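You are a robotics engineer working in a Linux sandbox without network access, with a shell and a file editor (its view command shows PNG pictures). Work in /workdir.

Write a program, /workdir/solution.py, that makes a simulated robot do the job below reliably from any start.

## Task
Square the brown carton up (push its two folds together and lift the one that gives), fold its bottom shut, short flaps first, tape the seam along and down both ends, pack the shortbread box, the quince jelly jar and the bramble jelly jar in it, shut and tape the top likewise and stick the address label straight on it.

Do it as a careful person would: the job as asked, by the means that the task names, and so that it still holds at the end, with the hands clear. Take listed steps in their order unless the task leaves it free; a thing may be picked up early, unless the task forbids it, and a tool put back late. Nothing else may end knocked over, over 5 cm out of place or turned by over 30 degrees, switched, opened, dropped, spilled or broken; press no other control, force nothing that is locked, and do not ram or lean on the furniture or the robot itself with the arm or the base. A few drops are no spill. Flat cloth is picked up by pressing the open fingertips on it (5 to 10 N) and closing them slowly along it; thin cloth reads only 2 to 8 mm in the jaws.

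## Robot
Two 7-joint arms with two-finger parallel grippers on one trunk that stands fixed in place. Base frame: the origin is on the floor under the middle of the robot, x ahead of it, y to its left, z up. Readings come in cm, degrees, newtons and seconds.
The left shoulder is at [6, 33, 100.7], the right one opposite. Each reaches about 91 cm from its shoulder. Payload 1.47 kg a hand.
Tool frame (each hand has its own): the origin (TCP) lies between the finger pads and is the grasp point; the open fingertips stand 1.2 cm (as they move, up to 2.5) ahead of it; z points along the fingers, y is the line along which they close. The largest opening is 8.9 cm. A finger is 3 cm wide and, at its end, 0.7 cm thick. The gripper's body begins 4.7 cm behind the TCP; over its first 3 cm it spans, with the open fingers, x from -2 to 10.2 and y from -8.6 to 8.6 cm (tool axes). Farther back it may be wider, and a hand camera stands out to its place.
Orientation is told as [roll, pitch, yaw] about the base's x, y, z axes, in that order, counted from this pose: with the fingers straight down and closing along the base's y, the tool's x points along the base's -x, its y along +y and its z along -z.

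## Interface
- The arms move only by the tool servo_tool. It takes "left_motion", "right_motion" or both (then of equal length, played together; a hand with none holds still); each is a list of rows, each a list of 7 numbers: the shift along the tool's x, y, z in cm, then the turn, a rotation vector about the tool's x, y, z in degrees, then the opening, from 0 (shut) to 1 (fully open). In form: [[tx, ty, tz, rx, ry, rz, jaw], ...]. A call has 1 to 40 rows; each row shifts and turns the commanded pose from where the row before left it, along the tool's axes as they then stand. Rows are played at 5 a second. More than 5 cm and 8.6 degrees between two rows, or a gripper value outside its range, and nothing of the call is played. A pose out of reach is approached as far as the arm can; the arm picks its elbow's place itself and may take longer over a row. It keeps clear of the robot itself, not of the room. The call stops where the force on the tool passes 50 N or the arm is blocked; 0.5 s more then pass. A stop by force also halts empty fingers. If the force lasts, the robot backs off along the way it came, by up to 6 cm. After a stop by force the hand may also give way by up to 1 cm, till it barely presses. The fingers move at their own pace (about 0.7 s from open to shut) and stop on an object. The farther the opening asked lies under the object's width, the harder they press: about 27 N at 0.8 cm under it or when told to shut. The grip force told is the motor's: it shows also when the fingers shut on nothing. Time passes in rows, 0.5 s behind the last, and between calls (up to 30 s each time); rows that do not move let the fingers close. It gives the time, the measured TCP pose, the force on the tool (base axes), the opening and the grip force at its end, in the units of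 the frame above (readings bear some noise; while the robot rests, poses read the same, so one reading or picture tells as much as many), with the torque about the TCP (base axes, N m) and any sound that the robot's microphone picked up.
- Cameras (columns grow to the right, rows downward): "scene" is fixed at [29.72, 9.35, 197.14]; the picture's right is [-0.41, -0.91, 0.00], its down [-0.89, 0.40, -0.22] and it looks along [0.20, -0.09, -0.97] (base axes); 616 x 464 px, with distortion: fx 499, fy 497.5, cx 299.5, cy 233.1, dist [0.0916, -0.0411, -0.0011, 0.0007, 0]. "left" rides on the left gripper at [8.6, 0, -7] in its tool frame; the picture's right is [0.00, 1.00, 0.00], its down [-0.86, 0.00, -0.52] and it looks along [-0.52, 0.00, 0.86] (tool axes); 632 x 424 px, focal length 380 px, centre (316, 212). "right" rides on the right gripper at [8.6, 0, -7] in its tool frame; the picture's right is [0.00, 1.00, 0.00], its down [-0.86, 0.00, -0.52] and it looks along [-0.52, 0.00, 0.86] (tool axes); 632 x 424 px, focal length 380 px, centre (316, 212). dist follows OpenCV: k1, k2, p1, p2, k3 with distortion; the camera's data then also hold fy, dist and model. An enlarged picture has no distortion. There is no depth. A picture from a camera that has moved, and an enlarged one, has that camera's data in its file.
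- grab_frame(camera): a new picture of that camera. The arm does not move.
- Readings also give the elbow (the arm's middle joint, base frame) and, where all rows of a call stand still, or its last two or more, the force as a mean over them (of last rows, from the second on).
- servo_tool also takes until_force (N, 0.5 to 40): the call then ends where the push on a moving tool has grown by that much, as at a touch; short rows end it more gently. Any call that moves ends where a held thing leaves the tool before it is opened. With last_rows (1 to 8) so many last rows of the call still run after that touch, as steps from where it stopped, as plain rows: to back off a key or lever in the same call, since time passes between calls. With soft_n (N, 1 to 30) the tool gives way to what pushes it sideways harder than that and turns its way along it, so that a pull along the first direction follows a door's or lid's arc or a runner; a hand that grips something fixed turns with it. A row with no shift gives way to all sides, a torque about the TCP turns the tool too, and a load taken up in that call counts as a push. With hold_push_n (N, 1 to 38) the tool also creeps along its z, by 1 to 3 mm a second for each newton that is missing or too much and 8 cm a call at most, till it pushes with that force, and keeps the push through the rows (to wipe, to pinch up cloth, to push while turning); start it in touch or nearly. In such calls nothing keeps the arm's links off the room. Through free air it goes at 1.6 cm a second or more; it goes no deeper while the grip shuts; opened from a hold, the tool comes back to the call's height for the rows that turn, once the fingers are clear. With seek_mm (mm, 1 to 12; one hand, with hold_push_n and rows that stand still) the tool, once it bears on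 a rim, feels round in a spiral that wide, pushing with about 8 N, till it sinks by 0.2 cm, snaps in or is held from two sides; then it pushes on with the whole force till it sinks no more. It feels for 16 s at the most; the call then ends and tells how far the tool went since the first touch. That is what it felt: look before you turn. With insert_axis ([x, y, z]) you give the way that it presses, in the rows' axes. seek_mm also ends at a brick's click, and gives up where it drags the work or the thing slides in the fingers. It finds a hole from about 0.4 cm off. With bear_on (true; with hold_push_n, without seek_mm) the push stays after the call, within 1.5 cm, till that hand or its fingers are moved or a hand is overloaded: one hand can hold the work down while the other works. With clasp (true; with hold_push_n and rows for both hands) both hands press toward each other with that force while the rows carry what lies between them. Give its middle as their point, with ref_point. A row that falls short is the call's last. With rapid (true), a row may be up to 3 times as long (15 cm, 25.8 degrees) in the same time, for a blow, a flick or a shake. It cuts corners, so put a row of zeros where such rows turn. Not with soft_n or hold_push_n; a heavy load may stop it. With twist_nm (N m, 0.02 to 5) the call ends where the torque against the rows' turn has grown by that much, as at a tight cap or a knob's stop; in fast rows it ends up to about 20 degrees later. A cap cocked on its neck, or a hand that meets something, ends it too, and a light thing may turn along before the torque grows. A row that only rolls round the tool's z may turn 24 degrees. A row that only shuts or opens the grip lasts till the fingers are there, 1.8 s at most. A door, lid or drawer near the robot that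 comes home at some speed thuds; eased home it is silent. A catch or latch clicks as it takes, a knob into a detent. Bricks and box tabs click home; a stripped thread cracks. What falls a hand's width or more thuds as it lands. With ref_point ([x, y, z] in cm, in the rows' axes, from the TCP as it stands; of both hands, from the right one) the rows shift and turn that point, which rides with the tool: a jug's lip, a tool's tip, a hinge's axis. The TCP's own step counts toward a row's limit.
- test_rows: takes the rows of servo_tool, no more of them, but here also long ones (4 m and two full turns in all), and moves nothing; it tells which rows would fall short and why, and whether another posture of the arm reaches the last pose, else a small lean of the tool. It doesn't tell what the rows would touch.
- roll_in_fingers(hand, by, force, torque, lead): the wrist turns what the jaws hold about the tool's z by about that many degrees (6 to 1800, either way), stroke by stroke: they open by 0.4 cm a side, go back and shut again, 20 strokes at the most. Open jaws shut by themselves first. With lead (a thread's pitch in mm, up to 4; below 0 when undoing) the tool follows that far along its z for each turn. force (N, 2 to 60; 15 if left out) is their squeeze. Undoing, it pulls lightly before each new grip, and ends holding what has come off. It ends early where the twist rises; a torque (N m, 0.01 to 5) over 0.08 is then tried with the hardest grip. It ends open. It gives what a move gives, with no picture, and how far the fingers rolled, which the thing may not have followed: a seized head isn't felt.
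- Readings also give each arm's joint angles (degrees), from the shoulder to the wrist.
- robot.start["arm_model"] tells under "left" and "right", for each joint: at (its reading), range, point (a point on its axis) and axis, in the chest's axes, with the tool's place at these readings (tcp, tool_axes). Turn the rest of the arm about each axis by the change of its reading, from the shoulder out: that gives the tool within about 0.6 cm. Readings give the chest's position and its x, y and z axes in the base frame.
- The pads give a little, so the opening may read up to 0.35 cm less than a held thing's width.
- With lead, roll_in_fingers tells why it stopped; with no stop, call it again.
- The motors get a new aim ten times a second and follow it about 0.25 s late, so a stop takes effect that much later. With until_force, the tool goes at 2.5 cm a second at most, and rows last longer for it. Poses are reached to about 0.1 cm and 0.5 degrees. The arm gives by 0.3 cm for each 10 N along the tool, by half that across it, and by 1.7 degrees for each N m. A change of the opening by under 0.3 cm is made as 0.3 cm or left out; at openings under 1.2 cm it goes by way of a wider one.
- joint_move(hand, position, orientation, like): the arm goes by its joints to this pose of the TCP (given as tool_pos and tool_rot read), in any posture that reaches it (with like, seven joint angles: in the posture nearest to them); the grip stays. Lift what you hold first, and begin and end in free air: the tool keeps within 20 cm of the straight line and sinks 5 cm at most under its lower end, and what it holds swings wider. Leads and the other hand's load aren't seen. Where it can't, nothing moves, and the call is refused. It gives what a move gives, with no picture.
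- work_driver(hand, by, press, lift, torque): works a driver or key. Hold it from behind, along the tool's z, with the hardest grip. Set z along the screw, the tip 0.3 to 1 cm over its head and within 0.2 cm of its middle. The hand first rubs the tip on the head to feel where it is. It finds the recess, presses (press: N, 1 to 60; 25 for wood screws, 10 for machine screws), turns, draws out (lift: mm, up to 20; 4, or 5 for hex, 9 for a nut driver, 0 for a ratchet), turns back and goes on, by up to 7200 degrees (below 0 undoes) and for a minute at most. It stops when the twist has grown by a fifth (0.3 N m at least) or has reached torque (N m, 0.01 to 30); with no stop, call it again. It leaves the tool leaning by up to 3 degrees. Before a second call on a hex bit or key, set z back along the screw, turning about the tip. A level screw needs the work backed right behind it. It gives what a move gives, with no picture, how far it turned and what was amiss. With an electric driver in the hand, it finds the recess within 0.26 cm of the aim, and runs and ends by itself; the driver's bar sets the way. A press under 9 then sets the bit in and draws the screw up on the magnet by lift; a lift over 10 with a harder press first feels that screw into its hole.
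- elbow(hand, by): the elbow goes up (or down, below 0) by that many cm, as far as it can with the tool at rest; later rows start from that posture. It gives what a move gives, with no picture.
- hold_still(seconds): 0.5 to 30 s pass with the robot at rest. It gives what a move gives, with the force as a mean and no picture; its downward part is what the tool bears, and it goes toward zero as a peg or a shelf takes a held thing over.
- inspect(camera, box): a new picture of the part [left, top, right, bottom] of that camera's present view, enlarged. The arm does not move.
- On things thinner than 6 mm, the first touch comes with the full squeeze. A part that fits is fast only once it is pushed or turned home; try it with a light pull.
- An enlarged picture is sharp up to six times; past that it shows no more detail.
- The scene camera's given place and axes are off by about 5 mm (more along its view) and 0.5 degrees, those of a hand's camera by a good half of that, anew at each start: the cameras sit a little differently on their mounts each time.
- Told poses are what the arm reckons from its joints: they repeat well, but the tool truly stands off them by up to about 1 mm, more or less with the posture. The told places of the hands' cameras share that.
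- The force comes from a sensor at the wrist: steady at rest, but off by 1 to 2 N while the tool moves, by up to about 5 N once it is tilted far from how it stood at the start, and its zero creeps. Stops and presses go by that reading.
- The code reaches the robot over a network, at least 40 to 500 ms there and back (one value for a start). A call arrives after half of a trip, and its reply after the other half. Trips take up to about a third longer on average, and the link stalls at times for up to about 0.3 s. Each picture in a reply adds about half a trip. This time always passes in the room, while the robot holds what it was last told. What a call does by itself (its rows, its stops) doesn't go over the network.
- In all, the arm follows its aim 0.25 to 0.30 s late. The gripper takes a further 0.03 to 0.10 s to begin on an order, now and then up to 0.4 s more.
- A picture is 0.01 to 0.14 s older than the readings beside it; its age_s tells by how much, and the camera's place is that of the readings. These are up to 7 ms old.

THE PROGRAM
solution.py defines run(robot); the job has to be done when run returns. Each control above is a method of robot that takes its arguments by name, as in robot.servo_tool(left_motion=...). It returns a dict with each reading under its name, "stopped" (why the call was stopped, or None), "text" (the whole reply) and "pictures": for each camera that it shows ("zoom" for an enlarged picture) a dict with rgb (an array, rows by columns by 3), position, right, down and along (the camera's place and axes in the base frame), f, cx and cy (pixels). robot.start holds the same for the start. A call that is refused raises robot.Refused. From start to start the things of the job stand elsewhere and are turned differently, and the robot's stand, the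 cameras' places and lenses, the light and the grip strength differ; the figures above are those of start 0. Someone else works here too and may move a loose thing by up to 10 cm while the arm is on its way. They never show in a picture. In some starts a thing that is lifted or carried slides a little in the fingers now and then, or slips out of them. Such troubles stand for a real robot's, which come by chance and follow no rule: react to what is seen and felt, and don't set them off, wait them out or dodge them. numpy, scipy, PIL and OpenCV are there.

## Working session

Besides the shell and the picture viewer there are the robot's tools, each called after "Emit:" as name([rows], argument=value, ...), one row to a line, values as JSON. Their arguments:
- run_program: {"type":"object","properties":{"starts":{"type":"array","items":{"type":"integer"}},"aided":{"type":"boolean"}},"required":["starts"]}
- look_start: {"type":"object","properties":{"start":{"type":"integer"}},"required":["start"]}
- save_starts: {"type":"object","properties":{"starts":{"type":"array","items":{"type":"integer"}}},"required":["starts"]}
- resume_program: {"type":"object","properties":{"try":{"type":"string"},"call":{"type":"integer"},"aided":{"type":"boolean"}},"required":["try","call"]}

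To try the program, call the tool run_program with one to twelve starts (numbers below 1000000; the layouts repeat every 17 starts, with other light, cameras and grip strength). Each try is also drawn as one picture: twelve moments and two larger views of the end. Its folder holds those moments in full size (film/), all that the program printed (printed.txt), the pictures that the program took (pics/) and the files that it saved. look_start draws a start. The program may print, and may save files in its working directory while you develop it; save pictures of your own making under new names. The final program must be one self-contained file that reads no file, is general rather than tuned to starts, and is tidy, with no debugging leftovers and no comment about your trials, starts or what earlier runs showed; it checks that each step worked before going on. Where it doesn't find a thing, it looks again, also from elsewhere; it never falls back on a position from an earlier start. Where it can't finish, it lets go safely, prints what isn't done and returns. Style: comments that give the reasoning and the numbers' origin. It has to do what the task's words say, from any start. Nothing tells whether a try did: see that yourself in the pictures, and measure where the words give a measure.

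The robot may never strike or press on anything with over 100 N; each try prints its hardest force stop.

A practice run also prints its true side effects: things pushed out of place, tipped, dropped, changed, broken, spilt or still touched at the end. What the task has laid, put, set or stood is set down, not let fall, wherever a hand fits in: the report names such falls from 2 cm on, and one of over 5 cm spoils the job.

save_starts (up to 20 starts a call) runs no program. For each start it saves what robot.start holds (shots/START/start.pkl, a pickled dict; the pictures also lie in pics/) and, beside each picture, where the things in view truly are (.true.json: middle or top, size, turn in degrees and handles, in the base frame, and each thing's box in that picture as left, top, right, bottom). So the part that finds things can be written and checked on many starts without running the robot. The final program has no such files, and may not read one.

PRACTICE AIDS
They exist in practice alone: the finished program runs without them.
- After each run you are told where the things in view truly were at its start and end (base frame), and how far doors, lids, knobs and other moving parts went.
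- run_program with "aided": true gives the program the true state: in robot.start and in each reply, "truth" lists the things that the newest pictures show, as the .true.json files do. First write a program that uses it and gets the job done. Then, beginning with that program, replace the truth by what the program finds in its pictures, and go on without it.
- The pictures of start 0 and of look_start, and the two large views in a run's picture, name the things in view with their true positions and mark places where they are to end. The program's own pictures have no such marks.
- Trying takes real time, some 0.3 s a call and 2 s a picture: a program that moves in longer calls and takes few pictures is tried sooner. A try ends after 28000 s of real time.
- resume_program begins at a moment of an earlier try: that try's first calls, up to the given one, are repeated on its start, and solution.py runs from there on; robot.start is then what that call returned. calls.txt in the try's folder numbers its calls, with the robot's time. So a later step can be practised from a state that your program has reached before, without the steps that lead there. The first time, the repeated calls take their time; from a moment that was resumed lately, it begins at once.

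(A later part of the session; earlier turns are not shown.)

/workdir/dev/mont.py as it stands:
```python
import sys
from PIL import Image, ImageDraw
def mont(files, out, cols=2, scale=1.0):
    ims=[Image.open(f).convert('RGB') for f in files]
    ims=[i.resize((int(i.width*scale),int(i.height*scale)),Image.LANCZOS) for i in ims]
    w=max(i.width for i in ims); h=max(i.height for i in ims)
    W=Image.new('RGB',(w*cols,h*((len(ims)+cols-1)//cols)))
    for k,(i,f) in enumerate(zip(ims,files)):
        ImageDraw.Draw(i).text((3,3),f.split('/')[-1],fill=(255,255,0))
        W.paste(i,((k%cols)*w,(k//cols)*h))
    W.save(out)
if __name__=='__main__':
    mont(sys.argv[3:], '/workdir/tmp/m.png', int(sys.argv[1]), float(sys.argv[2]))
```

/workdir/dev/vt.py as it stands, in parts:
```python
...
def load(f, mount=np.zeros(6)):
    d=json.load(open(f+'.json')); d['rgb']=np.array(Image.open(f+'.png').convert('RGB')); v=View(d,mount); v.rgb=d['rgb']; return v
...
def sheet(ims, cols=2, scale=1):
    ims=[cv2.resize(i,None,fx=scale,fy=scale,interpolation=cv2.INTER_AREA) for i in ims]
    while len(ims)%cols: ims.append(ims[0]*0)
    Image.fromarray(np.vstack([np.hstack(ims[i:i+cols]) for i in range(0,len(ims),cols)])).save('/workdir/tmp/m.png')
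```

```bash
cd /workdir; sed -n 820,1223p src/p3_job.py
```

```text
        It is turned the shorter way, so it may end with its handle to the back.
        """
        arms, gun, home = self.arms, self.gun, self.gun_home
        start = gun.at + turn(UP, gun.yaw) @ HUB
        view, = self.look(right=camera_at(start + vec(-8, -4, 30), start))
        gun = find([view], GUN, self.table, gun.at, gun.yaw, 8, 30)
        start, spin = gun.at + turn(UP, gun.yaw) @ HUB, wrap(home.yaw - gun.yaw, 180)
        offset = vec(-2.5, 0, 0) if cosd(gun.yaw - home.yaw) > 0 else vec(13.5, 3.5, 0)  # both are within reach
        self.gun = gun._replace(at=home.at + offset, yaw=gun.yaw + spin)
        end = self.gun.at + turn(UP, self.gun.yaw) @ HUB
        # Friction turns it only while it slides, by about 3 degrees a cm, so it is jogged to and fro.
        spots = [start] + [end + vec(-3, -4, 0), end] * (1 + int(abs(spin) / 25))

        def station(k, up):
            """The hand leans away from the carton."""
            axes = rpy(0, -10, 180 + bearing(start - self.carton.at) + spin * k / (len(spots) - 1))
            return leant("right", tips_at(spots[k] + UP * up - axes[:, 0] * HALF_FINGER, axes, 0.55))[0]
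        arms.travel("right", station(0, 20))
        arms.approach(right=[station(0, 8), station(0, 1)], step=1)
        depth = arms.press("right", UP, 14, arms.force("right")) - 1
        arms.go("right", *[station(k, -depth) for k in range(len(spots))], step=1, swing=4)
        arms.go("right", within_reach("right", shifted(arms.aim["right"], UP * 20)))

    def pick_gun(self):
        """Takes the gun and turns it round. It stays low over the table until the carton is held."""
        arms = self.arms
        self.find_gun()
        self.gun_home = self.gun_home or self.gun
        way = gun_way(self.gun, self.gun_home)[0]
        arms.go("right", within_reach("right", shifted(way[0], UP * 7)))
        arms.approach(right=way[:1], step=1)
        arms.grip("right", 0)
        if abs(arms.width("right") - 2.0) > 0.6:
            arms.grip("right", 0.6)
            raise Setback("the fingers missed the gun's handle")
        arms.carrying, self.put_back = "right", self.return_gun
        self.handle_width, _ = self.see_handle()
        arms.go("right", *way[1:-2], step=3)
        self.held_roller()

    def held_roller(self):
        """The roller's place in the tool's frame, if the gun still sits as it was gripped."""
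        width, tail = self.see_handle()
        if abs(width / self.handle_width - 1) > 0.055:
            raise Setback("the tape gun sits askew in the fingers")
        return ROLLER - X * (TAIL - tail)

    def see_handle(self):
        """The held handle's width in the picture, which grows by 2.5 percent for each degree that
        the gun swivels, and the place of its tail along the tool's x, which shows a slide."""
        view = self.picture("right")
        _, patches = cv2.connectedComponents(view.masks["red"].astype(np.uint8))
        widths = (view.masks["red"] & (patches == patches[int(view.centre[1]), int(view.centre[0])])).sum(1)
        top = np.argmax(widths > 30)
        ray = CAMERA_AXES[2] + CAMERA_AXES[1] * (top - view.centre[1]) / view.focal
        tail = (CAMERA_AT + ray * (1.2 - CAMERA_AT[2]) / ray[2])[0]  # the handle's lower edge is 1.2 ahead of the TCP
        return max(1, widths[110:130].mean()), tail if top else TAIL

    def return_gun(self):
        """Lays the gun down where it was first taken up, from wherever the hand is."""
        arms, here = self.arms, self.arms.aim["right"]
        way = gun_way(self.gun_home, self.gun_home)[0]
        if flat_distance(here.at, way[-1].at) > 15 and here.axes[2, 2] > -0.5:  # it is at the carton
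            high = max(here.at[2], self.table + 42)
            arms.go("right", *[pose._replace(at=vec(*pose.at[:2], high)) for pose in (here, way[-1])], swing=6)
        else:
            way = way[:1 + np.argmax([np.trace(pose.axes.T @ here.axes) + 1e-3 * k for k, pose in enumerate(way)])]
        arms.go("right", *way[:0:-1], step=3)
        arms.go("right", shifted(way[0], -UP * 0.5), step=0.3, touch=5)
        arms.carrying = None
        arms.grip("right", 0.6)
        arms.shift("right", UP * 22)
        arms.ready("right")
        self.gun = self.gun_home

    def run_tape(self, foot):
        """Rolls the tape up the right end, along the seam and down the left end, and cuts it.

        The tape takes where the roller presses with over 4 N. The left hand holds the carton all
        the while: ahead of the roller at first, then behind it.
        """
        arms = self.arms
        top = self.carton.at + UP * (foot + SHUT_END)
        ahead = -heading(self.carton.yaw)
        wall = END + ROLLER_RADIUS
        place = vec(0, 0, 0)  # the roller's aim: along the seam, above the top, and the gun's lean

        def gun_at(s, z, lean):
            barrel, side = ahead * sind(lean) - UP * cosd(lean), np.cross(UP, ahead)
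            axes = frame(-side, -barrel)
            # At the first end the wrist hangs low; skewing the gun lifts it over the label's stand.
            low = self.table + 21 - (top + UP * z - axes @ roller)[2]
            if lean > 0 and low > 0:
                axes = turn(ahead, math.degrees(math.asin(low / WRIST))) @ axes
            return Pose(top + ahead * s + UP * z - axes @ roller, axes)

        def roll(*stations, step=0.7, swing=3):
            arms.go("right", *[gun_at(*station) for station in stations], step=step, swing=swing)
            place[:] = stations[-1]

        def bear(normal, force, stiffness):
            gone = arms.press("right", ahead * normal[0] + UP * normal[1], force, zero, stiffness)
            place[:2] -= vec(*normal) * gone

        def get_past(normal, *wider):
            """The roller may catch on the flaps' ends at an edge, and then has to go round it wider."""
            for _ in range(3):
                if (arms.force("right") - zero) @ normal > 3.5:
                    roll(place + wider)

        def hold(pose, force):
            arms.go("left", within_reach("left", shifted(pose, UP * 12)), shifted(pose, UP * 5))
            arms.go("left", shifted(pose, UP * 1.5), step=1)
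            arms.go("left", shifted(pose, -UP * 0.3), step=0.7)
            arms.press("left", UP, force, left_zero)
            arms.shift("left", (arms.force("left") - left_zero) * vec(0.08, 0.08, 0))  # eases the sideways push
            arms.press("left", UP, force, left_zero)

        # The spread fingertips come down on both long flaps at once.
        axes = frame(-UP * cosd(40) - ahead * sind(40), ahead)
        first_hold = tips_at(top + ahead * 9 - axes[:, 0] * HALF_FINGER, axes, 0.5)
        arms.travel("left", shifted(first_hold, UP * 16))
        left_zero = arms.force("left")
        hold(first_hold, 15)
        arms.go("right", *gun_way(self.gun_home, self.gun_home)[0][-2:], step=3)
        roller = self.held_roller()

        # A steep lean keeps the wall's push from prying the jaws open; the roll must clear the table.
        lean = 60 if foot > SHUT_END else 52
        roll((-wall - 6, 0, 35), step=3, swing=6)
        roll((-wall - 2.5, -TAPE_DOWN, lean), step=2)
        roll((-wall - 0.8, -TAPE_DOWN, lean))
        zero = arms.force("right")
        arms.heard.clear()
        bear((-1, 0), 6.5, 12)
        roll((place[0], -2.4, lean))
        bear((-1, 0), 6.5, 12)
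        here = arms.measured("right")
        error = (here.at + here.axes @ roller - top) @ ahead + wall
        roll((place[0], -0.8, lean))
        if "rip" not in arms.heard:
            raise Setback("the tape did not take")
        # The push tips the carton, whose near end rises by up to 0.7 cm.
        roll((error - 11.6, 0.1, lean), (error - 11.3, 1, lean - 5), (error - 10.5, 1.6, lean - 10), step=0.4)
        get_past(-ahead, 0, 0.6, 0)
        roll((error - 10, place[1] - 0.3, 0))
        for s in (-10, -4, 2):
            if s > -10:
                roll((s, place[1], -9), step=1)  # at this lean the push passes through the grip
            bear((0, 1), 9, 20)

        # The tape now holds the flaps. The left hand makes way, and comes back over the gun.
        here = arms.aim["left"]
        aside = Pose(vec(52, top[1] + 50, self.table + 38), rpy(0, 20, 180))
        arms.go("left", shifted(here, UP * 4), shifted(here, UP * 8 + ahead * 4), aside)
        bear((0, 1), 9, 20)
        roll((9, place[1], -9), step=1)
        roll((9, place[1] + 0.25, -40), (9, place[1] + 0.1, -70))
        # Wide, where the walls bear the push, and steep, to leave the gun room for the cut.
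        axes = frame(-UP * cosd(10) - ahead * sind(10), -ahead)
        second_hold = tips_at(top - ahead * 2 + axes[:, 0] * HALF_FINGER, axes, 1)
        above_hold = within_reach("left", shifted(second_hold, UP * 14))
        crossing = Pose(vec(58, top[1] + 20, self.table + 46), turn(np.cross(UP, ahead), 8) @ axes, 1)
        arms.go("left", crossing, above_hold)
        arms.raise_elbow("left")
        left_zero = arms.force("left")
        hold(second_hold, 18)
        bear((0, 1), 5.5, 8)
        roll((error + 10.2, place[1], -70))
        roll((error + 11.3, 1.1, -72), (error + 12.4, 0.5, -80), (error + 12.6, -1.6, -80), step=0.5)
        get_past(UP, 0.7, 0, 0)
        bear((1, 0), 6, 12)
        for z in (-2.6, 0.6 - TAPE_DOWN):  # the level gun sags by the rest
            roll((place[0], z, -80))
            bear((1, 0), 6, 12)
        # Raising the handle brings the blade against the carton.
        end, before = place[0], len(arms.heard)
        for lean in (-55, -45, -40, -35):
            roll((end + 0.3, z, lean))
            if "snap" in arms.heard[before:]:
                break
        # The handle sinks to let the left hand by; farther out, the right wrist meets the left shoulder.
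        roll((end + 1.5, z, -45), (end + 1.5, z, -62), step=1.5, swing=6)
        arms.go("left", above_hold, crossing, aside)
        roll((end + 2, z, -45), (end + 2, 5, -30), (end - 4, 10, -10), step=3, swing=6)

    def tape_holds(self, foot):
        """Whether tape covers the whole seam, on both flaps, and runs 3 cm down both ends."""
        along, across = carton_axes(self.carton.yaw)
        top = self.carton.at + UP * (foot + SHUT_END)
        ends = {"left": -along, "right": along}
        views = self.look(**{hand: camera_at(top + out * 25 - across * 12 + UP * 25, top + out * 4 - across * 2)
                             for hand, out in ends.items()})

        def taped(view, places, offsets):
            """Tape is more orange than card by 0.7 to 1.1; glare may halve that."""
            orange = view.red - view.blue
            strip, card = (view.sample(orange, view.project(np.array([[p + across * x for x in xs] for p in places])))
                           for xs in (offsets, (-5.3, 5.3)))
            return strip - card.min(1, keepdims=True) > 0.35

        seam = [top + along * s for s in np.linspace(-9.5, 9.5, 20)]
        covered = np.any([taped(view, seam, (-0.8, 0.8)) for view in views], 0).mean()
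        down = [taped(view, [top + out * END - UP * z for z in (1, 2, 3)], (-1, 0, 1)).any(1).all()
                for view, out in zip(views, ends.values())]
        return covered > 0.9 and all(down)

    def gun_is_home(self):
        if not self.gun_home:
            return True
        self.find_gun()
        self.arms.ready("right")
        return flat_distance(self.gun.at, self.gun_home.at) < 3 and abs(wrap(self.gun.yaw - self.gun_home.yaw)) < 12

    def tape(self, foot):
        """The seam is set square to the right arm, which then reaches both its ends alike."""
        y = self.work_y(27.5)
        stances = standing(foot, 86, 50, 50), standing(foot, 90, 90, 90, 3)

        def get_ready():
            self.fold_shut(foot)  # in case a flap has come up since
            self.bring(stances, y, bearing(vec(WORK_X, y) - SHOULDER["right"][:2]) - 90)
            self.pick_gun()

        def action():
            self.attempt(get_ready, tries=8)
            self.run_tape(foot)
            self.return_gun()

        def done():
            self.achieve(self.gun_is_home, lambda: (self.pick_gun(), self.return_gun()))
            self.bring(stances, self.work_y(31), CROSSWISE)
            return self.tape_holds(foot)
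        self.achieve(done, action, tries=5)

    # ------------------------------------------------------------ the label

    def take_label(self):
        """Pinches the label's free end, on the near side of its stand, and lifts it off."""
        arms, at = self.arms, self.label.at
        views = self.look(right=camera_at(vec(min(at[0] - 8, 58), at[1], self.table + 34), at + UP * 4))
        self.label = self.search(LABEL, "label", "right", views)
        outward = bearing(self.label.at - SHOULDER["right"])
        yaw = outward + wrap(self.label.yaw - outward, 180)
        middle = self.label.at + UP * (self.label.form[0] + 0.2)

        def at_stand(back, up, jaw=0.25):
            return pinch(middle - heading(yaw) * back + UP * up, yaw, 20, jaw)

        def put_back():
            arms.go("right", at_stand(0, 18), at_stand(0, 6), swing=6)
            arms.go("right", at_stand(0, 0.3), step=0.7, touch=5)
            self.let_go_label(at_stand(3, 0.4), at_stand(8, 6))
        arms.travel("right", at_stand(6, 15), (outward - 10, 30, 0, 110, 0, -20, 90))
        arms.go("right", at_stand(6, 3), at_stand(6, 3))
        arms.approach(right=[at_stand(2.5, 0.4), at_stand(0, 0)], step=1)
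        arms.grip("right", 0)
        arms.carrying, self.put_back = "right", put_back
        arms.go("right", at_stand(0, 6), at_stand(0, 18), step=1.5)

    def let_go_label(self, *way_out):
        """The jaws open only a little, or the lower finger would lift the label off again."""
        self.arms.carrying = None
        self.arms.grip("right", 0.15)
        self.arms.go("right", *[pose._replace(jaw=0.15) for pose in way_out], step=0.7)

    def label_place(self):
        """The middle of the near top flap, and the yaw along it toward the left."""
        return self.carton.at + UP * 2 * SHUT_END - carton_axes(self.carton.yaw)[1] * WIDTH / 4, self.carton.yaw + 180

    def label_view(self):
        """The left hand's pose for a look from over the label's place, out of the right hand's way."""
        middle, yaw = self.label_place()
        return camera_at(middle + heading(yaw) * 6 + UP * 31, middle + X * 2, -heading(yaw))

    def lay_label(self):
        """Lays the label on the near top flap, after a look at how it hangs in the fingers."""
        arms = self.arms
        middle, yaw = self.label_place()
        arms.go("right", pinch(vec(56, (middle[1] + self.label.at[1]) / 2, self.table + 26), 50, 25))
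        arms.travel("left", self.label_view())
        for _ in range(3):
            hover, hover_yaw = middle + UP * 8, yaw
            arms.go("right", pinch(hover + UP * 3, yaw, 25), pinch(hover, yaw, 25), swing=6)
            view = self.picture("left")
            carton = find([view], SEALED, self.table, self.carton.at, self.carton.yaw, 14, 40)
            if carton.match < GOOD_MATCH:
                raise Setback("the carton is no longer where it was")
            self.carton = carton
            middle, yaw = self.label_place()
            if flat_distance(middle, hover) < 2:
                break
        held = find([view], label_at(hover[2] - self.table - PINCHED * sind(35), 35, 0.5), self.table, hover, hover_yaw, 6, 30)
        if held.match < 0.2:  # the upper finger hides a fifth of it, which halves the match
            raise Setback("the label is not in the fingers")
        skew = wrap(held.yaw - hover_yaw)
        middle = middle - heading(yaw + 90) * ((held.at - hover) @ heading(hover_yaw + 90) - PINCHED * sind(skew))

        def on_top(ahead, up, tilt):
            return pinch(middle + heading(yaw) * ahead + UP * up, yaw - skew, tilt)
        way_out = on_top(-3, 2.6, 35), on_top(-8, 5, 35), on_top(-12, 11, 35)
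        self.put_back = lambda: self.let_go_label(*way_out)
        # The hanging end touches first and sticks; the hand then sinks on an arc round it.
        arms.go("right", on_top(1.3, 7, 25), on_top(1.3, 5.4, 25), step=1)
        arms.go("right", on_top(1.2, 4.4, 25), on_top(0.7, 3.1, 25), on_top(0.2, 1.6, 35), step=0.5)
        self.dab(middle, yaw, [(4, 0)])
        self.let_go_label(*way_out)
        arms.go("right", on_top(-18, 16, 35))
        self.dab(middle, yaw, [(s, side) for s in (4.2, 2.1, 0, -2.1, -4.2) for side in (-1.2, 1.2)])
        arms.shift("left", UP * 14)

    def dab(self, middle, yaw, spots):
        """Presses the left fingertips on these spots of the label; a wipe would drag the carton along."""
        arms, along, across = self.arms, heading(yaw), heading(yaw - 90)
        for s, side in spots:
            down = tips_at(middle + along * s + across * side, frame(-UP * cosd(25) - along * sind(25), across), 0)
            if arms.aim["left"].at[2] > down.at[2] + 10:
                arms.go("left", shifted(down, along * 4 + UP * 14), shifted(down, UP * 6))
            arms.go("left", shifted(arms.aim["left"], UP * 2), shifted(down, UP * 1.5), step=1.5)
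            zero = arms.force("left")
            arms.go("left", down, step=0.7)
            arms.press("left", UP, 8, zero)

    def label_sticks(self):
        """Whether the label is on the carton. Once there it cannot be taken off, so it has to be straight."""
        self.see_carton(SEALED)
        view, = self.look(left=self.label_view())
        middle, yaw = self.label_place()
        found = find([view] + self.views, label_at(2 * SHUT_END), self.table, middle, yaw, 12)
        if found.match > GOOD_MATCH and abs(wrap(found.yaw - yaw, 180)) > 6:
            raise Failed("the label sticks askew")
        return found.match > GOOD_MATCH

    def stick_label(self):
        def action():
            self.bring([SEALED], self.work_y(31), CROSSWISE)
            self.take_label()
            self.lay_label()
        self.achieve(self.label_sticks, action)

    # ------------------------------------------------------------ all of it

    def prepare(self):
        self.attempt(self.survey)
        self.attempt(self.feel_table)
        self.make_room()

    def square_up(self):
        def lay_out():
            self.achieve(self.flat_is_placed, self.place_flat, tries=4)

        def first_look():
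            lay_out()
            self.calibrate()

        def action():
            if self.carton.form[0] < 10:
                lay_out()
            self.square()

        def squared():
            self.see_carton(FLAT, lying(45, 20), SQUARED)
            return self.carton.form[0] > 72  # the clasp and the short flaps do the rest
        self.attempt(first_look)
        self.achieve(squared, action, tries=4)

    def fold_bottom(self):
        self.turn_over(SQUARED, standing(OPEN_END), OPEN_END, SIDE)
        self.fold_shut(OPEN_END)

    def stand_upright(self):
        on_side = lying(90, 1, far_shut=True)
        self.turn_over(standing(OPEN_END, 90, 90, 90, 3), on_side, SIDE, OPEN_END)
        self.turn_over(on_side, standing(SHUT_END), SHUT_END, SIDE)

    def pack_all(self):
        self.stand_upright()
        for good in GOODS:
            self.achieve(lambda: self.is_packed(good), lambda: self.pack(good), tries=4)
            self.goods.pop(good, None)

    def steps(self):
        return [("finding the things", self.prepare),
                ("squaring the carton", self.square_up),
                ("folding the bottom", self.fold_bottom),
                ("taping the bottom", lambda: self.tape(OPEN_END)),
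                ("packing", self.pack_all),
                ("folding the top", lambda: self.fold_shut(SHUT_END)),
                ("taping the top", lambda: self.tape(SHUT_END)),
                ("sticking the label on", self.stick_label)]


def run(robot):
    job = Job(robot)
    steps = job.steps()
    for number, (_, step) in enumerate(steps):
        try:
            step()
        except (Failed, Setback) as trouble:
            job.withdraw()
            print(f"Stopped, since {trouble}. Not done: {', '.join(name for name, _ in steps[number:])}.")
            return
    job.withdraw()
    print("The carton is packed, taped and labelled.")
```

```bash
cd /workdir; cat src/dbg.py; cat src/mk; cat dev/hd.py; cat dev/vt.py; cat src/sm
```

```text
# ======================= development overlay =======================
import json, pickle, base64, traceback, time
from PIL import Image
FIRST, LAST, STATE = 0, 99, None
#CONFIG
def log(*a):
    with open('log.txt', 'a') as f: print(*a, file=f)
class Spy:
    def __init__(s, r): s.r = r; s.start = r.start; s.Refused = r.Refused; s.n = 0; s.T = {}; s.pic = 0; s.t = 0
    def __getattr__(s, name):
        def call(**kw):
            import sys
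            fr = sys._getframe(1); who = []
            while fr and len(who) < 2:
                if fr.f_code.co_name not in ('move', 'go', 'shift', 'grip', 'approach', 'picture', 'look', 'travel', 'ready', '<listcomp>', '<lambda>', 'roll', 'press'): who.append(f'{fr.f_code.co_name}:{fr.f_lineno}')
                fr = fr.f_back
            try: r = getattr(s.r, name)(**kw)
            except s.Refused as e: s.n += 1; log(s.n, 'REFUSED', name, who, e); raise
            s.n += 1; f = lambda a, n=1: ','.join(f'{x:.{n}f}' for x in a)
            if name == 'grab_frame':
                p = r['pictures'][kw['camera']]; nm = f'v{s.n:03d}_{kw["camera"]}'
                json.dump({k: (v.tolist() if hasattr(v, 'tolist') else v) for k, v in p.items() if k != 'rgb'} | {'truth': r.get('truth')}, open(nm + '.json', 'w')); Image.fromarray(p['rgb']).save(nm + '.png')
                s.T.update({t['name']: t for t in r.get('truth') or []}); log(s.n, 'PIC', nm, who[0])
                return r
            hands = [h for h in HANDS if h + '_motion' in kw or kw.get('hand') == h]
            extra = [l[:150] for l in r['text'].split('\n') if not l.startswith(('left_', 'right_', 'chest', 't:', 'left joints', 'right joints', 'stops so far', 'hardest'))]
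            log(s.n, f"[{r['t']:.0f}]", who[0], *[f"{h[0].upper()} {f(r[h+'_tool_pos'])} F {f(r[h+'_ft_force'], 0)} w{r[h+'_grip_width']:.1f} j {f(r[h+'_joint angles'], 0)}" for h in hands], *[e.replace('the force on the tool changed by as much as was asked; the commanded pose now is', 'TOUCH').replace('; the commanded pose is now the measured one', '') for e in extra])
            return r
        return call
_find, _fit = find, fit
SPY = None
def fit(views, shape, table, pose, *a, **kw):
    r = _fit(views, shape, table, pose, *a, **kw)
    log('   FIT', shape.colour, f'lv{shape.level:.1f}', np.round(shape.form[:3], 0).tolist(), '->', np.round(r.at[:2], 2).tolist(), round(r.yaw, 1), np.round(r.form, 1 if len(r.form) < 5 else 0).tolist(), f'm{r.match:.2f}')
    return r
_see = Job.see_carton
def see(self, *shapes):
    try: return _see(self, *shapes)
    finally:
        c = SPY.T.get('brown carton')
        if c: log('   TRUE', c['centre'], c['yaw'], c['tilt'], *[''.join(w[0] for w in k.split()[2:]) + f"={t['now']:.0f}" for k, t in sorted(SPY.T.items()) if 'now' in t and abs(t['now']) > 2.5])
        SPY.T.clear()
Job.see_carton = see
_wd = Job.withdraw
def wd(self):
    import sys
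    e = sys.exc_info()[1]
    if e: log('!! ', type(e).__name__, e, [f'{f.name}:{f.lineno}' for f in traceback.extract_tb(e.__traceback__)][-4:])
    _wd(self)
Job.withdraw = wd
_steps = Job.steps
def dump(job):
    d = dict(table=job.table, mounts=job.mounts, free=np.packbits(job.free).tobytes(), goods={g.name: tuple(f) for g, f in job.goods.items()}, **{k: tuple(getattr(job, k)) for k in ('carton', 'gun', 'label')})
    d['extra'] = {k: tuple(v) for k, v in vars(job).items() if isinstance(v, Found) and k not in d}
    return base64.b85encode(__import__('zlib').compress(pickle.dumps(d))).decode()
def restore(job, text):
    d = pickle.loads(__import__('zlib').decompress(base64.b85decode(text)))
    job.table, job.mounts = d['table'], d['mounts']
    job.free = np.unpackbits(np.frombuffer(d['free'], np.uint8)).reshape(len(PLAN_X), -1) > 0
    job.goods = {g: Found(*d['goods'][g.name]) for g in GOODS if g.name in d['goods']}
    for k in ('carton', 'gun', 'label'): setattr(job, k, Found(*d[k]))
    for k, v in d['extra'].items(): setattr(job, k, Found(*v))
    for h in HANDS: job.arms.aim[h] = job.arms.aim[h]._replace(jaw=min(1, job.arms.width(h) / STROKE))
def steps(self):
    if STATE: restore(self, STATE[0]); SPY.n = STATE[1]
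    def wrapped(i, name, f):
        def g():
            log('=====', i, name, 'call', SPY.n)
            if i: open(f'state{i}.txt', 'w').write(repr((dump(self), SPY.n)))
            f()
            if i == LAST: open(f'state{i+1}.txt', 'w').write(repr((dump(self), SPY.n)))
            if i == 1: log('   MOUNTS', round(self.table, 2), *[(np.degrees(m[:3]).round(2).tolist(), m[3:].round(2).tolist()) for m in self.mounts.values()])
        return name, g
    return [wrapped(i, *s) for i, s in enumerate(_steps(self)) if FIRST <= i <= LAST]
Job.steps = steps
_run = run
def run(robot):
    global SPY
    SPY = Spy(robot); _run(SPY); log('===== end', SPY.n)
_ha = Job.see_handle
def ha(self):
    a = _ha(self); P = self.arms.measured('right'); t = SPY.T.get('red tape gun')
    log('   HANDLE', np.round(a, 2).tolist(), t and np.concatenate([P.axes.T @ (vec(*c) - P.at) for c in (t['centre'], t['handles'][0])]).round(1).tolist()); return a
Job.see_handle = ha
#!/usr/bin/env python3
"""mk [final] | mk [last=N] [from=RUNDIR:N] [extra.py]"""
import sys, os, glob, py_compile
os.chdir('/workdir/src')
s = ''.join(open(f).read() for f in sorted(glob.glob('p[0-9]_*.py')))
if 'final' not in sys.argv:
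    cfg = ''; extra = ''
    for a in sys.argv[1:]:
        if a.startswith('last='): cfg += f'LAST = {a[5:]}\n'
        elif a.startswith('from='):
            *d, n = a[5:].split(':'); d = glob.glob('/workdir/runs/' + ('_start'.join(d) if len(d) > 1 else d[0] + '*'))[0]; st = open(f'{d}/state{n}.txt').read()
            cfg += f'FIRST = {n}\nSTATE = {st}\n'; print(os.path.basename(d), 'call', eval(st)[1])
        else: extra += open(a).read()
    s += open('dbg.py').read().replace('#CONFIG\n', cfg) + extra
open('/workdir/solution.py', 'w').write(s); py_compile.compile('/workdir/solution.py', doraise=True)
exec(open('/workdir/dev/vt.py').read())
import glob,re
CAMERA_AT = vec(8.6, 0, -7); CAMERA_AXES = np.array([[0, 1, 0], [-0.856, 0, -0.517], [-0.517, 0, 0.856]])
def line(view):
    _, patches = cv2.connectedComponents(view.masks["red"].astype(np.uint8))
    widths = (view.masks["red"] & (patches == patches[int(view.centre[1]), int(view.centre[0])])).sum(1)
    top = np.argmax(widths > 30)
    rays = CAMERA_AXES[2] + CAMERA_AXES[1] * (np.arange(len(widths))[:, None] - view.centre[1]) / view.focal
    rows = np.arange(top + 70, R1)
    x, _, z = (CAMERA_AT + rays[rows] * 1.9 * view.focal / np.maximum(1, widths[rows, None])).T
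    b, a = np.polyfit(x, z, 1)
    return np.degrees(np.arctan(b)), a, top, np.std(z - a - b * x), x[0], x[-1]
R1 = int(sys.argv[1])
for d in sys.argv[2:]:
  for dd in sorted(glob.glob('/workdir/runs/'+d)):
    L=open(dd+'/log.txt').read().split('\n'); ref=None
    for i,l in enumerate(L):
        if 'HANDLE' in l:
            nm=L[i-1].split()[2]; t=eval(l[l.index(']')+1:])
            if not t: continue
            r=line(load(dd+'/'+nm)); tr=(np.degrees((t[5]-t[2])/9.3), t[5]-(t[5]-t[2])*t[3]/9.3)
            if 'pick_gun' in L[i-2] and 'w2' in L[i-2] and float(L[i-2].split()[4].split(',')[2])<80: ref=(r,tr); continue
            if ref: print(dd[-12:],nm,'est %.1f %.2f'%(r[0]-ref[0][0],r[1]-ref[0][1]),'true %.1f %.2f'%(tr[0]-ref[1][0],tr[1]-ref[1][1]),'abs',np.round(r,2).tolist(), '| true abs %.1f %.2f'%tr)
import sys, json, time, numpy as np
from PIL import Image
exec(open('/workdir/src/p0_head.py').read()); exec(open('/workdir/src/p1_see.py').read())
def load(f, mount=np.zeros(6)):
    d=json.load(open(f+'.json')); d['rgb']=np.array(Image.open(f+'.png').convert('RGB')); v=View(d,mount); v.rgb=d['rgb']; return v
def draw(v, shape, f, table=74):
    im=v.rgb.copy()
    bodies=placed(shape,table,*f.at[:2],f.yaw,*f.form)
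    w,n,o=edge_matches(v,shape,bodies,3); p=w@v.project(np.vstack(bodies))
    for q,k in zip(p,o): cv2.circle(im,(int(round(q[0])),int(round(q[1]))),1,(0,255,255) if abs(k)<2 else (255,0,255),-1)
    v.rgb=im; return im
def classes(v):
    im=np.full((*v.size,3),128,np.uint8)
    for k,c in dict(ground=(90,60,120),table=(0,90,0),dark=(0,0,0),card=(200,150,80),red=(255,0,0),blue=(0,0,255),green=(0,255,0),white=(255,255,255)).items(): im[v.masks[k]]=c
    return im
def sheet(ims, cols=2, scale=1):
    ims=[cv2.resize(i,None,fx=scale,fy=scale,interpolation=cv2.INTER_AREA) for i in ims]
    while len(ims)%cols: ims.append(ims[0]*0)
    Image.fromarray(np.vstack([np.hstack(ims[i:i+cols]) for i in range(0,len(ims),cols)])).save('/workdir/tmp/m.png')
#!/usr/bin/env python3
"""sm RUN : one block per start"""
import sys, glob, re, os
for d in sorted(glob.glob('/workdir/runs/%s_start*' % sys.argv[1]), key=lambda d: int(d.split('start')[1])):
    n = int(d.split('start')[1]); out = []; stage = 0; call = 0; cnt = {}
    if not os.path.exists(d + '/log.txt'): continue
    for l in open(d + '/log.txt'):
        g = re.match(r'(\d+) ', l)
        if g: call = int(g[1])
        g = re.match(r'===== (\d)', l)
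        if g: stage = int(g[1])
        if l.startswith('!!'): out.append(f's{stage}@{call} ' + re.sub(r"\[.*, '(.*?)'\]", r'[\1]', l[4:].strip().split(' ', 1)[1])[:130])
        for k in ('REFUSED', 'leant on', 'out of reach', 'thud', 'blocked', 'would meet', 'limit'):
            if k in l and not l.startswith('!!'): out.append(f's{stage}@{call} {k}')
        g = re.search(r'heard: (.*)', l)
        if g and 'snap' in g[1]: out.append(f's{stage} ' + g[1].replace(', ', '+'))
        g = re.match(r'\d+ \[\d+\] (square|place_flat|fold_short_flaps|fold_long_flaps|tumble|park|take_label):', l)
        if g and g[1] != last: cnt[g[1]] = cnt.get(g[1], 0) + 1
        g = re.match(r'\d+ (?:\[\d+\]|PIC \S+) (\w+)', l)
        if g and g[1] not in ('squeeze', 'set_down'): last = g[1]
    norm = dict(square=1, fold_short_flaps=2, fold_long_flaps=2, tumble=3, take_label=1)
    print(f'{n} (L{n % 17}) {call} calls', {k: v for k, v in cnt.items() if norm.get(k) != v}, '|', '; '.join(out[:14]))
```

```bash
cd /workdir; python dev/hd.py 300 '091_start120' '091_start11[0-9]' | cut -c1-170 | head -60; grep -h "grasp\|HANDLE" runs/091_start120/log.txt | head -3; grep -m3 -i "grasp_force" runs/091_start120/calls.txt
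```

```text
091_start120 v182_right est -2.8 -0.00 true -3.1 0.04 abs [-0.29, -2.2, 0.0, 0.01, 7.71, 4.01] | true abs -3.1 0.24
091_start120 v204_right est -4.3 0.07 true -3.7 0.06 abs [-2.14, -2.21, 0.0, 0.01, 7.75, 4.13] | true abs -4.3 0.19
091_start120 v226_right est -3.6 0.07 true -3.1 0.03 abs [-0.41, -2.21, 0.0, 0.01, 7.71, 4.01] | true abs -2.5 0.20
091_start120 v248_right est -3.5 0.07 true -3.1 0.03 abs [-0.67, -2.17, 0.0, 0.01, 7.71, 3.97] | true abs -3.1 0.23
091_start120 v270_right est 1.1 0.57 true 0.6 0.88 abs [3.8, -1.56, 0.0, 0.02, 7.48, 3.13] | true abs 1.2 1.15
091_start120 v292_right est -4.2 -0.01 true -4.3 0.09 abs [-2.19, -2.16, 0.0, 0.01, 7.75, 4.09] | true abs -4.3 0.29
091_start120 v314_right est 0.2 -0.06 true 1.2 0.04 abs [2.52, -2.26, 0.0, 0.02, 7.65, 3.84] | true abs 0.6 0.27
091_start120 v325_right est 0.2 -0.03 true 0.6 -0.03 abs [2.51, -2.23, 0.0, 0.02, 7.64, 3.84] | true abs 0.0 0.20
091_start120 v591_right est -5.0 0.09 true -4.9 -0.00 abs [-2.34, -2.18, 7.0, 0.01, 7.68, 4.09] | true abs -4.9 0.20
091_start120 v613_right est -0.3 -0.02 true 0.0 0.00 abs [2.43, -2.19, 0.0, 0.02, 7.63, 3.79] | true abs 0.0 0.30
091_start120 v624_right est -0.2 -0.02 true 0.0 0.00 abs [2.61, -2.19, 0.0, 0.02, 7.63, 3.79] | true abs 0.0 0.30
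091_start112 v181_right est -2.8 0.29 true -1.8 0.29 abs [0.78, -1.55, 3.0, 0.02, 7.51, 3.3] | true abs -1.8 0.49
091_start112 v192_right est -3.4 0.49 true -2.5 0.32 abs [0.17, -1.35, 5.0, 0.02, 7.46, 3.13] | true abs -2.5 0.52
091_start112 v466_right est -4.0 0.14 true -3.1 0.05 abs [-0.4, -1.77, 0.0, 0.02, 7.63, 3.56] | true abs -3.1 0.25
091_start112 v488_right est -1.2 0.11 true 0.0 0.00 abs [2.2, -1.67, 0.0, 0.02, 7.55, 3.35] | true abs 0.0 0.40
091_start112 v499_right est -1.5 0.28 true 0.0 0.00 abs [1.96, -1.5, 0.0, 0.02, 7.52, 3.18] | true abs 0.0 0.40
091_start117 v180_right est -0.1 -0.04 true 0.0 0.00 abs [2.93, -2.02, 17.0, 0.02, 7.37, 3.61] | true abs 0.0 0.20
091_start117 v191_right est -0.6 0.03 true 0.0 0.00 abs [2.53, -1.94, 16.0, 0.02, 7.37, 3.56] | true abs 0.0 0.20
091_start117 v469_right est -3.1 0.03 true -3.1 0.05 abs [-0.12, -1.92, 24.0, 0.02, 7.35, 3.7] | true abs -3.1 0.25
091_start117 v491_right est -0.6 0.03 true 0.0 0.10 abs [2.77, -1.95, 15.0, 0.02, 7.39, 3.56] | true abs 0.0 0.30
091_start117 v502_right est -0.5 0.05 true 0.6 0.07 abs [2.9, -1.93, 16.0, 0.02, 7.36, 3.51] | true abs 0.6 0.27
091_start118 v216_right est 0.6 -0.10 true 0.0 0.10 abs [3.21, -2.16, 0.0, 0.02, 7.61, 3.7] | true abs 0.0 0.30
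091_start118 v228_right est -0.1 0.01 true 0.0 0.10 abs [2.51, -2.04, 0.0, 0.02, 7.61, 3.65] | true abs 0.0 0.30
091_start118 v532_right est 0.6 -0.09 true 0.6 0.07 abs [2.96, -2.23, 0.0, 0.02, 7.63, 3.79] | true abs 0.6 0.17
091_start118 v544_right est 0.5 -0.05 true 0.6 0.07 abs [2.78, -2.19, 0.0, 0.02, 7.63, 3.75] | true abs 0.6 0.17
091_start119 v180_right est -0.4 0.00 true 0.0 0.00 abs [2.79, -2.05, 0.0, 0.02, 7.6, 3.61] | true abs 0.0 0.20
091_start119 v191_right est -0.4 0.02 true 0.0 0.00 abs [2.78, -2.03, 0.0, 0.02, 7.59, 3.61] | true abs 0.0 0.20
091_start119 v482_right est 0.2 -0.07 true 0.0 0.00 abs [2.92, -2.07, 0.0, 0.02, 7.6, 3.61] | true abs 0.0 0.20
091_start119 v493_right est -0.5 0.04 true -0.6 0.03 abs [2.18, -1.96, 0.0, 0.02, 7.6, 3.61] | true abs -0.6 0.23
   HANDLE [138.8, 8.7] [-6.6, 1.6, 0.2, 2.7, -0.1, 0.2]
   HANDLE [148.8, 8.7] [-6.8, 1.8, 0.6, 2.6, 0.0, 0.1]
   HANDLE [141.95, 8.7] [-6.6, 1.7, 0.2, 2.7, -0.0, 0.1]
```

```bash
cd /workdir; ls runs/091_start123/v4[7-9]*.png; python - <<'E'
import json,glob
for f in ['091_start123/v476_right','091_start123/v478_right','091_start123/v481_right','091_start123/v484_right','068_start2/v297_right','076_start2/v158_right','085_start27/v183_right','085_start33/v191_right','085_start18/v179_right','085_start30/v196_right','085_start24/v183_right','085_start31/v199_right']:
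    try:
        d=json.load(open('runs/'+f+'.json'))
        t=[t for t in d['truth'] if 'gun' in t['name']]
        print(f, [{k:v for k,v in x.items() if k in('centre','yaw','tilt','handles','size')} for x in t])
    except Exception as e: print(f,e)
E
python dev/mont.py 3 0.75 runs/091_start123/v476_right.png runs/091_start123/v478_right.png runs/091_start123/v484_right.png runs/068_start2/v297_right.png runs/076_start2/v158_right.png runs/085_start27/v183_right.png runs/085_start33/v191_right.png runs/085_start18/v179_right.png runs/085_start30/v196_right.png runs/085_start24/v183_right.png runs/085_start31/v199_right.png
```

```text
runs/091_start123/v470_right.png
runs/091_start123/v476_right.png
runs/091_start123/v478_right.png
runs/091_start123/v481_right.png
runs/091_start123/v484_right.png
runs/091_start123/v487_right.png
091_start123/v476_right [{'centre': [81.9, -15.3, 78.9], 'size': [30.7, 12.5, 5.8], 'yaw': -142.0, 'tilt': 90, 'handles': [[89.2, -9.5, 77.2]]}]
091_start123/v478_right []
091_start123/v481_right []
091_start123/v484_right []
068_start2/v297_right [{'centre': [70.4, -29.7, 78.6], 'size': [30.7, 12.5, 5.8], 'yaw': 30.0, 'tilt': 90, 'handles': [[62.5, -34.1, 75.8]]}]
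076_start2/v158_right [{'centre': [63.1, -32.2, 80.5], 'size': [30.7, 12.5, 5.8], 'yaw': 115.0, 'tilt': 90, 'handles': [[66.9, -40.6, 82.8]]}]
085_start27/v183_right [{'centre': [59.3, -26.7, 78.9], 'size': [30.7, 12.5, 5.8], 'yaw': -157.0, 'tilt': 90, 'handles': [[67.9, -23.1, 77.2]]}]
085_start33/v191_right []
085_start18/v179_right []
085_start30/v196_right []
085_start24/v183_right []
085_start31/v199_right []
```

View /workdir/tmp/m.png

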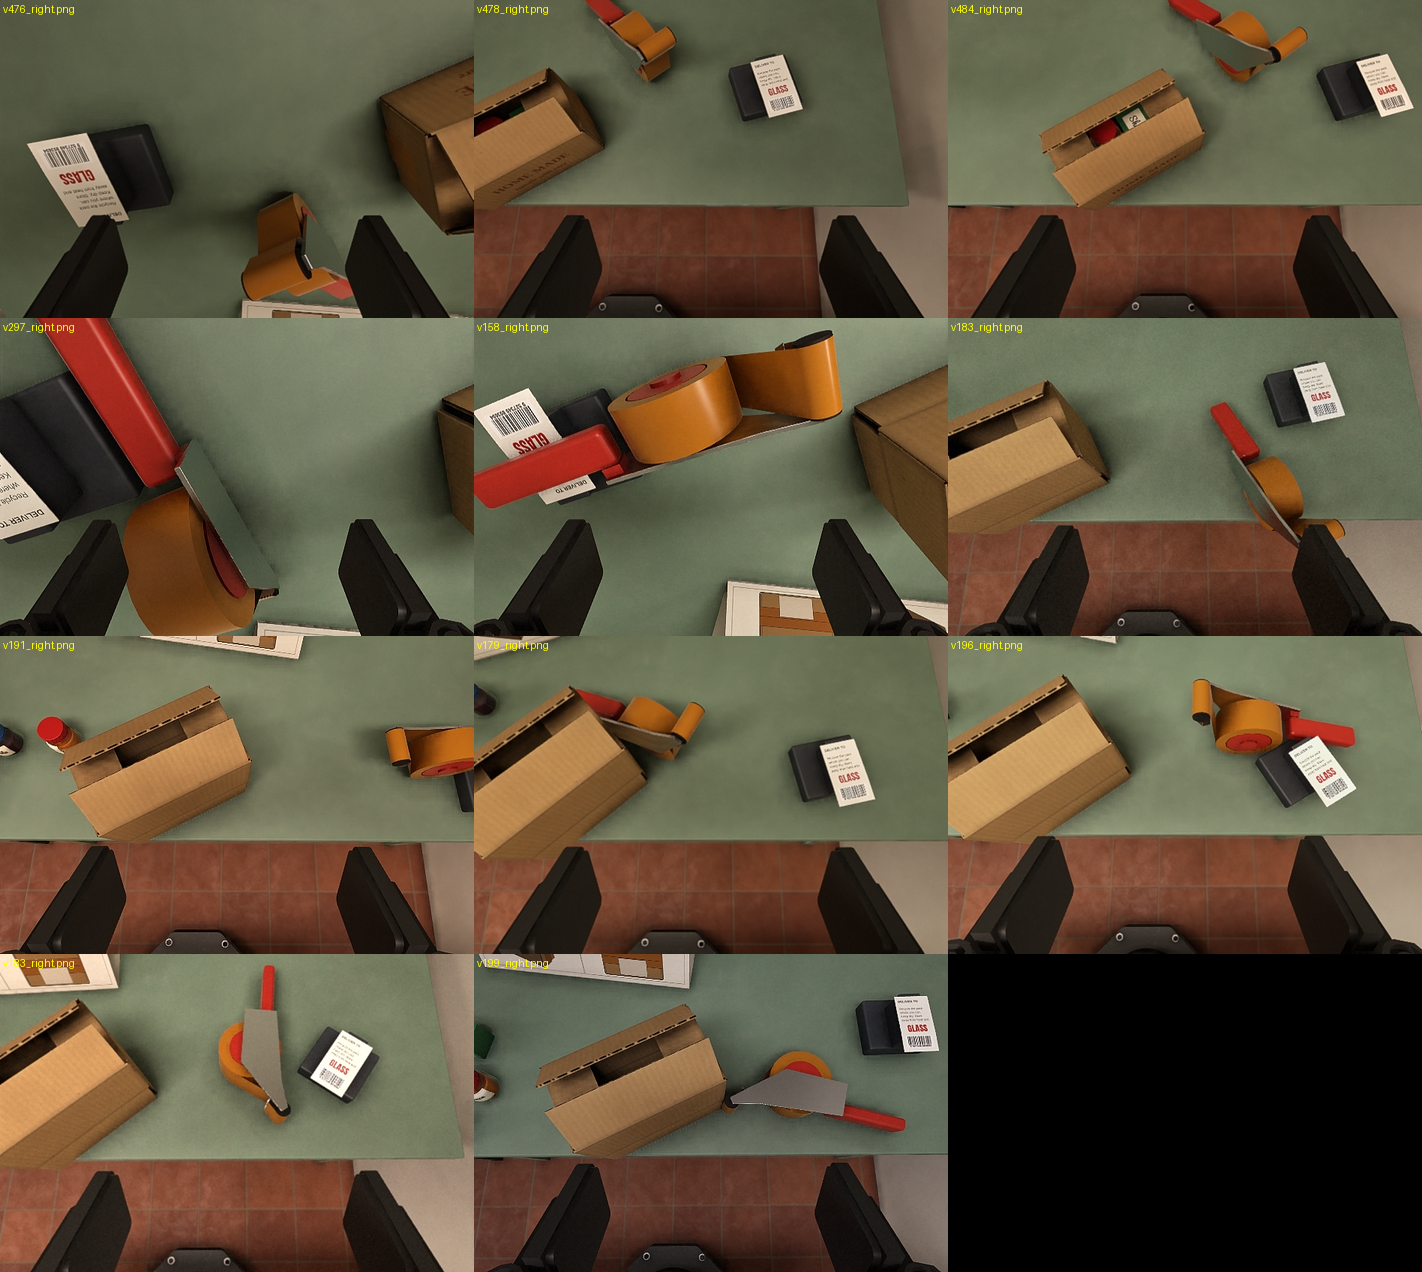

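```bash
cd /workdir; cat > dev/eg.py <<'E'
exec(open('/workdir/dev/vt.py').read())
F=['091_start123/v476_right','091_start123/v478_right','091_start123/v484_right','068_start2/v297_right','076_start2/v158_right','085_start27/v183_right','085_start33/v191_right','085_start18/v179_right','085_start30/v196_right','085_start24/v183_right','085_start31/v199_right','091_start117/v180_right']
ims=[]
for f in F:
    v=load('/workdir/runs/'+f); o=v.red-v.blue
    im=np.clip((o-0.5)/2,0,1); im=cv2.applyColorMap((im*255).astype(np.uint8),cv2.COLORMAP_JET)[...,::-1].copy(); im[v.masks['red']]=255; im[v.masks['dark']]=0
    ims.append(im)
sheet(ims,3,0.7)
E
python dev/eg.py
```

```text
(no output)
```

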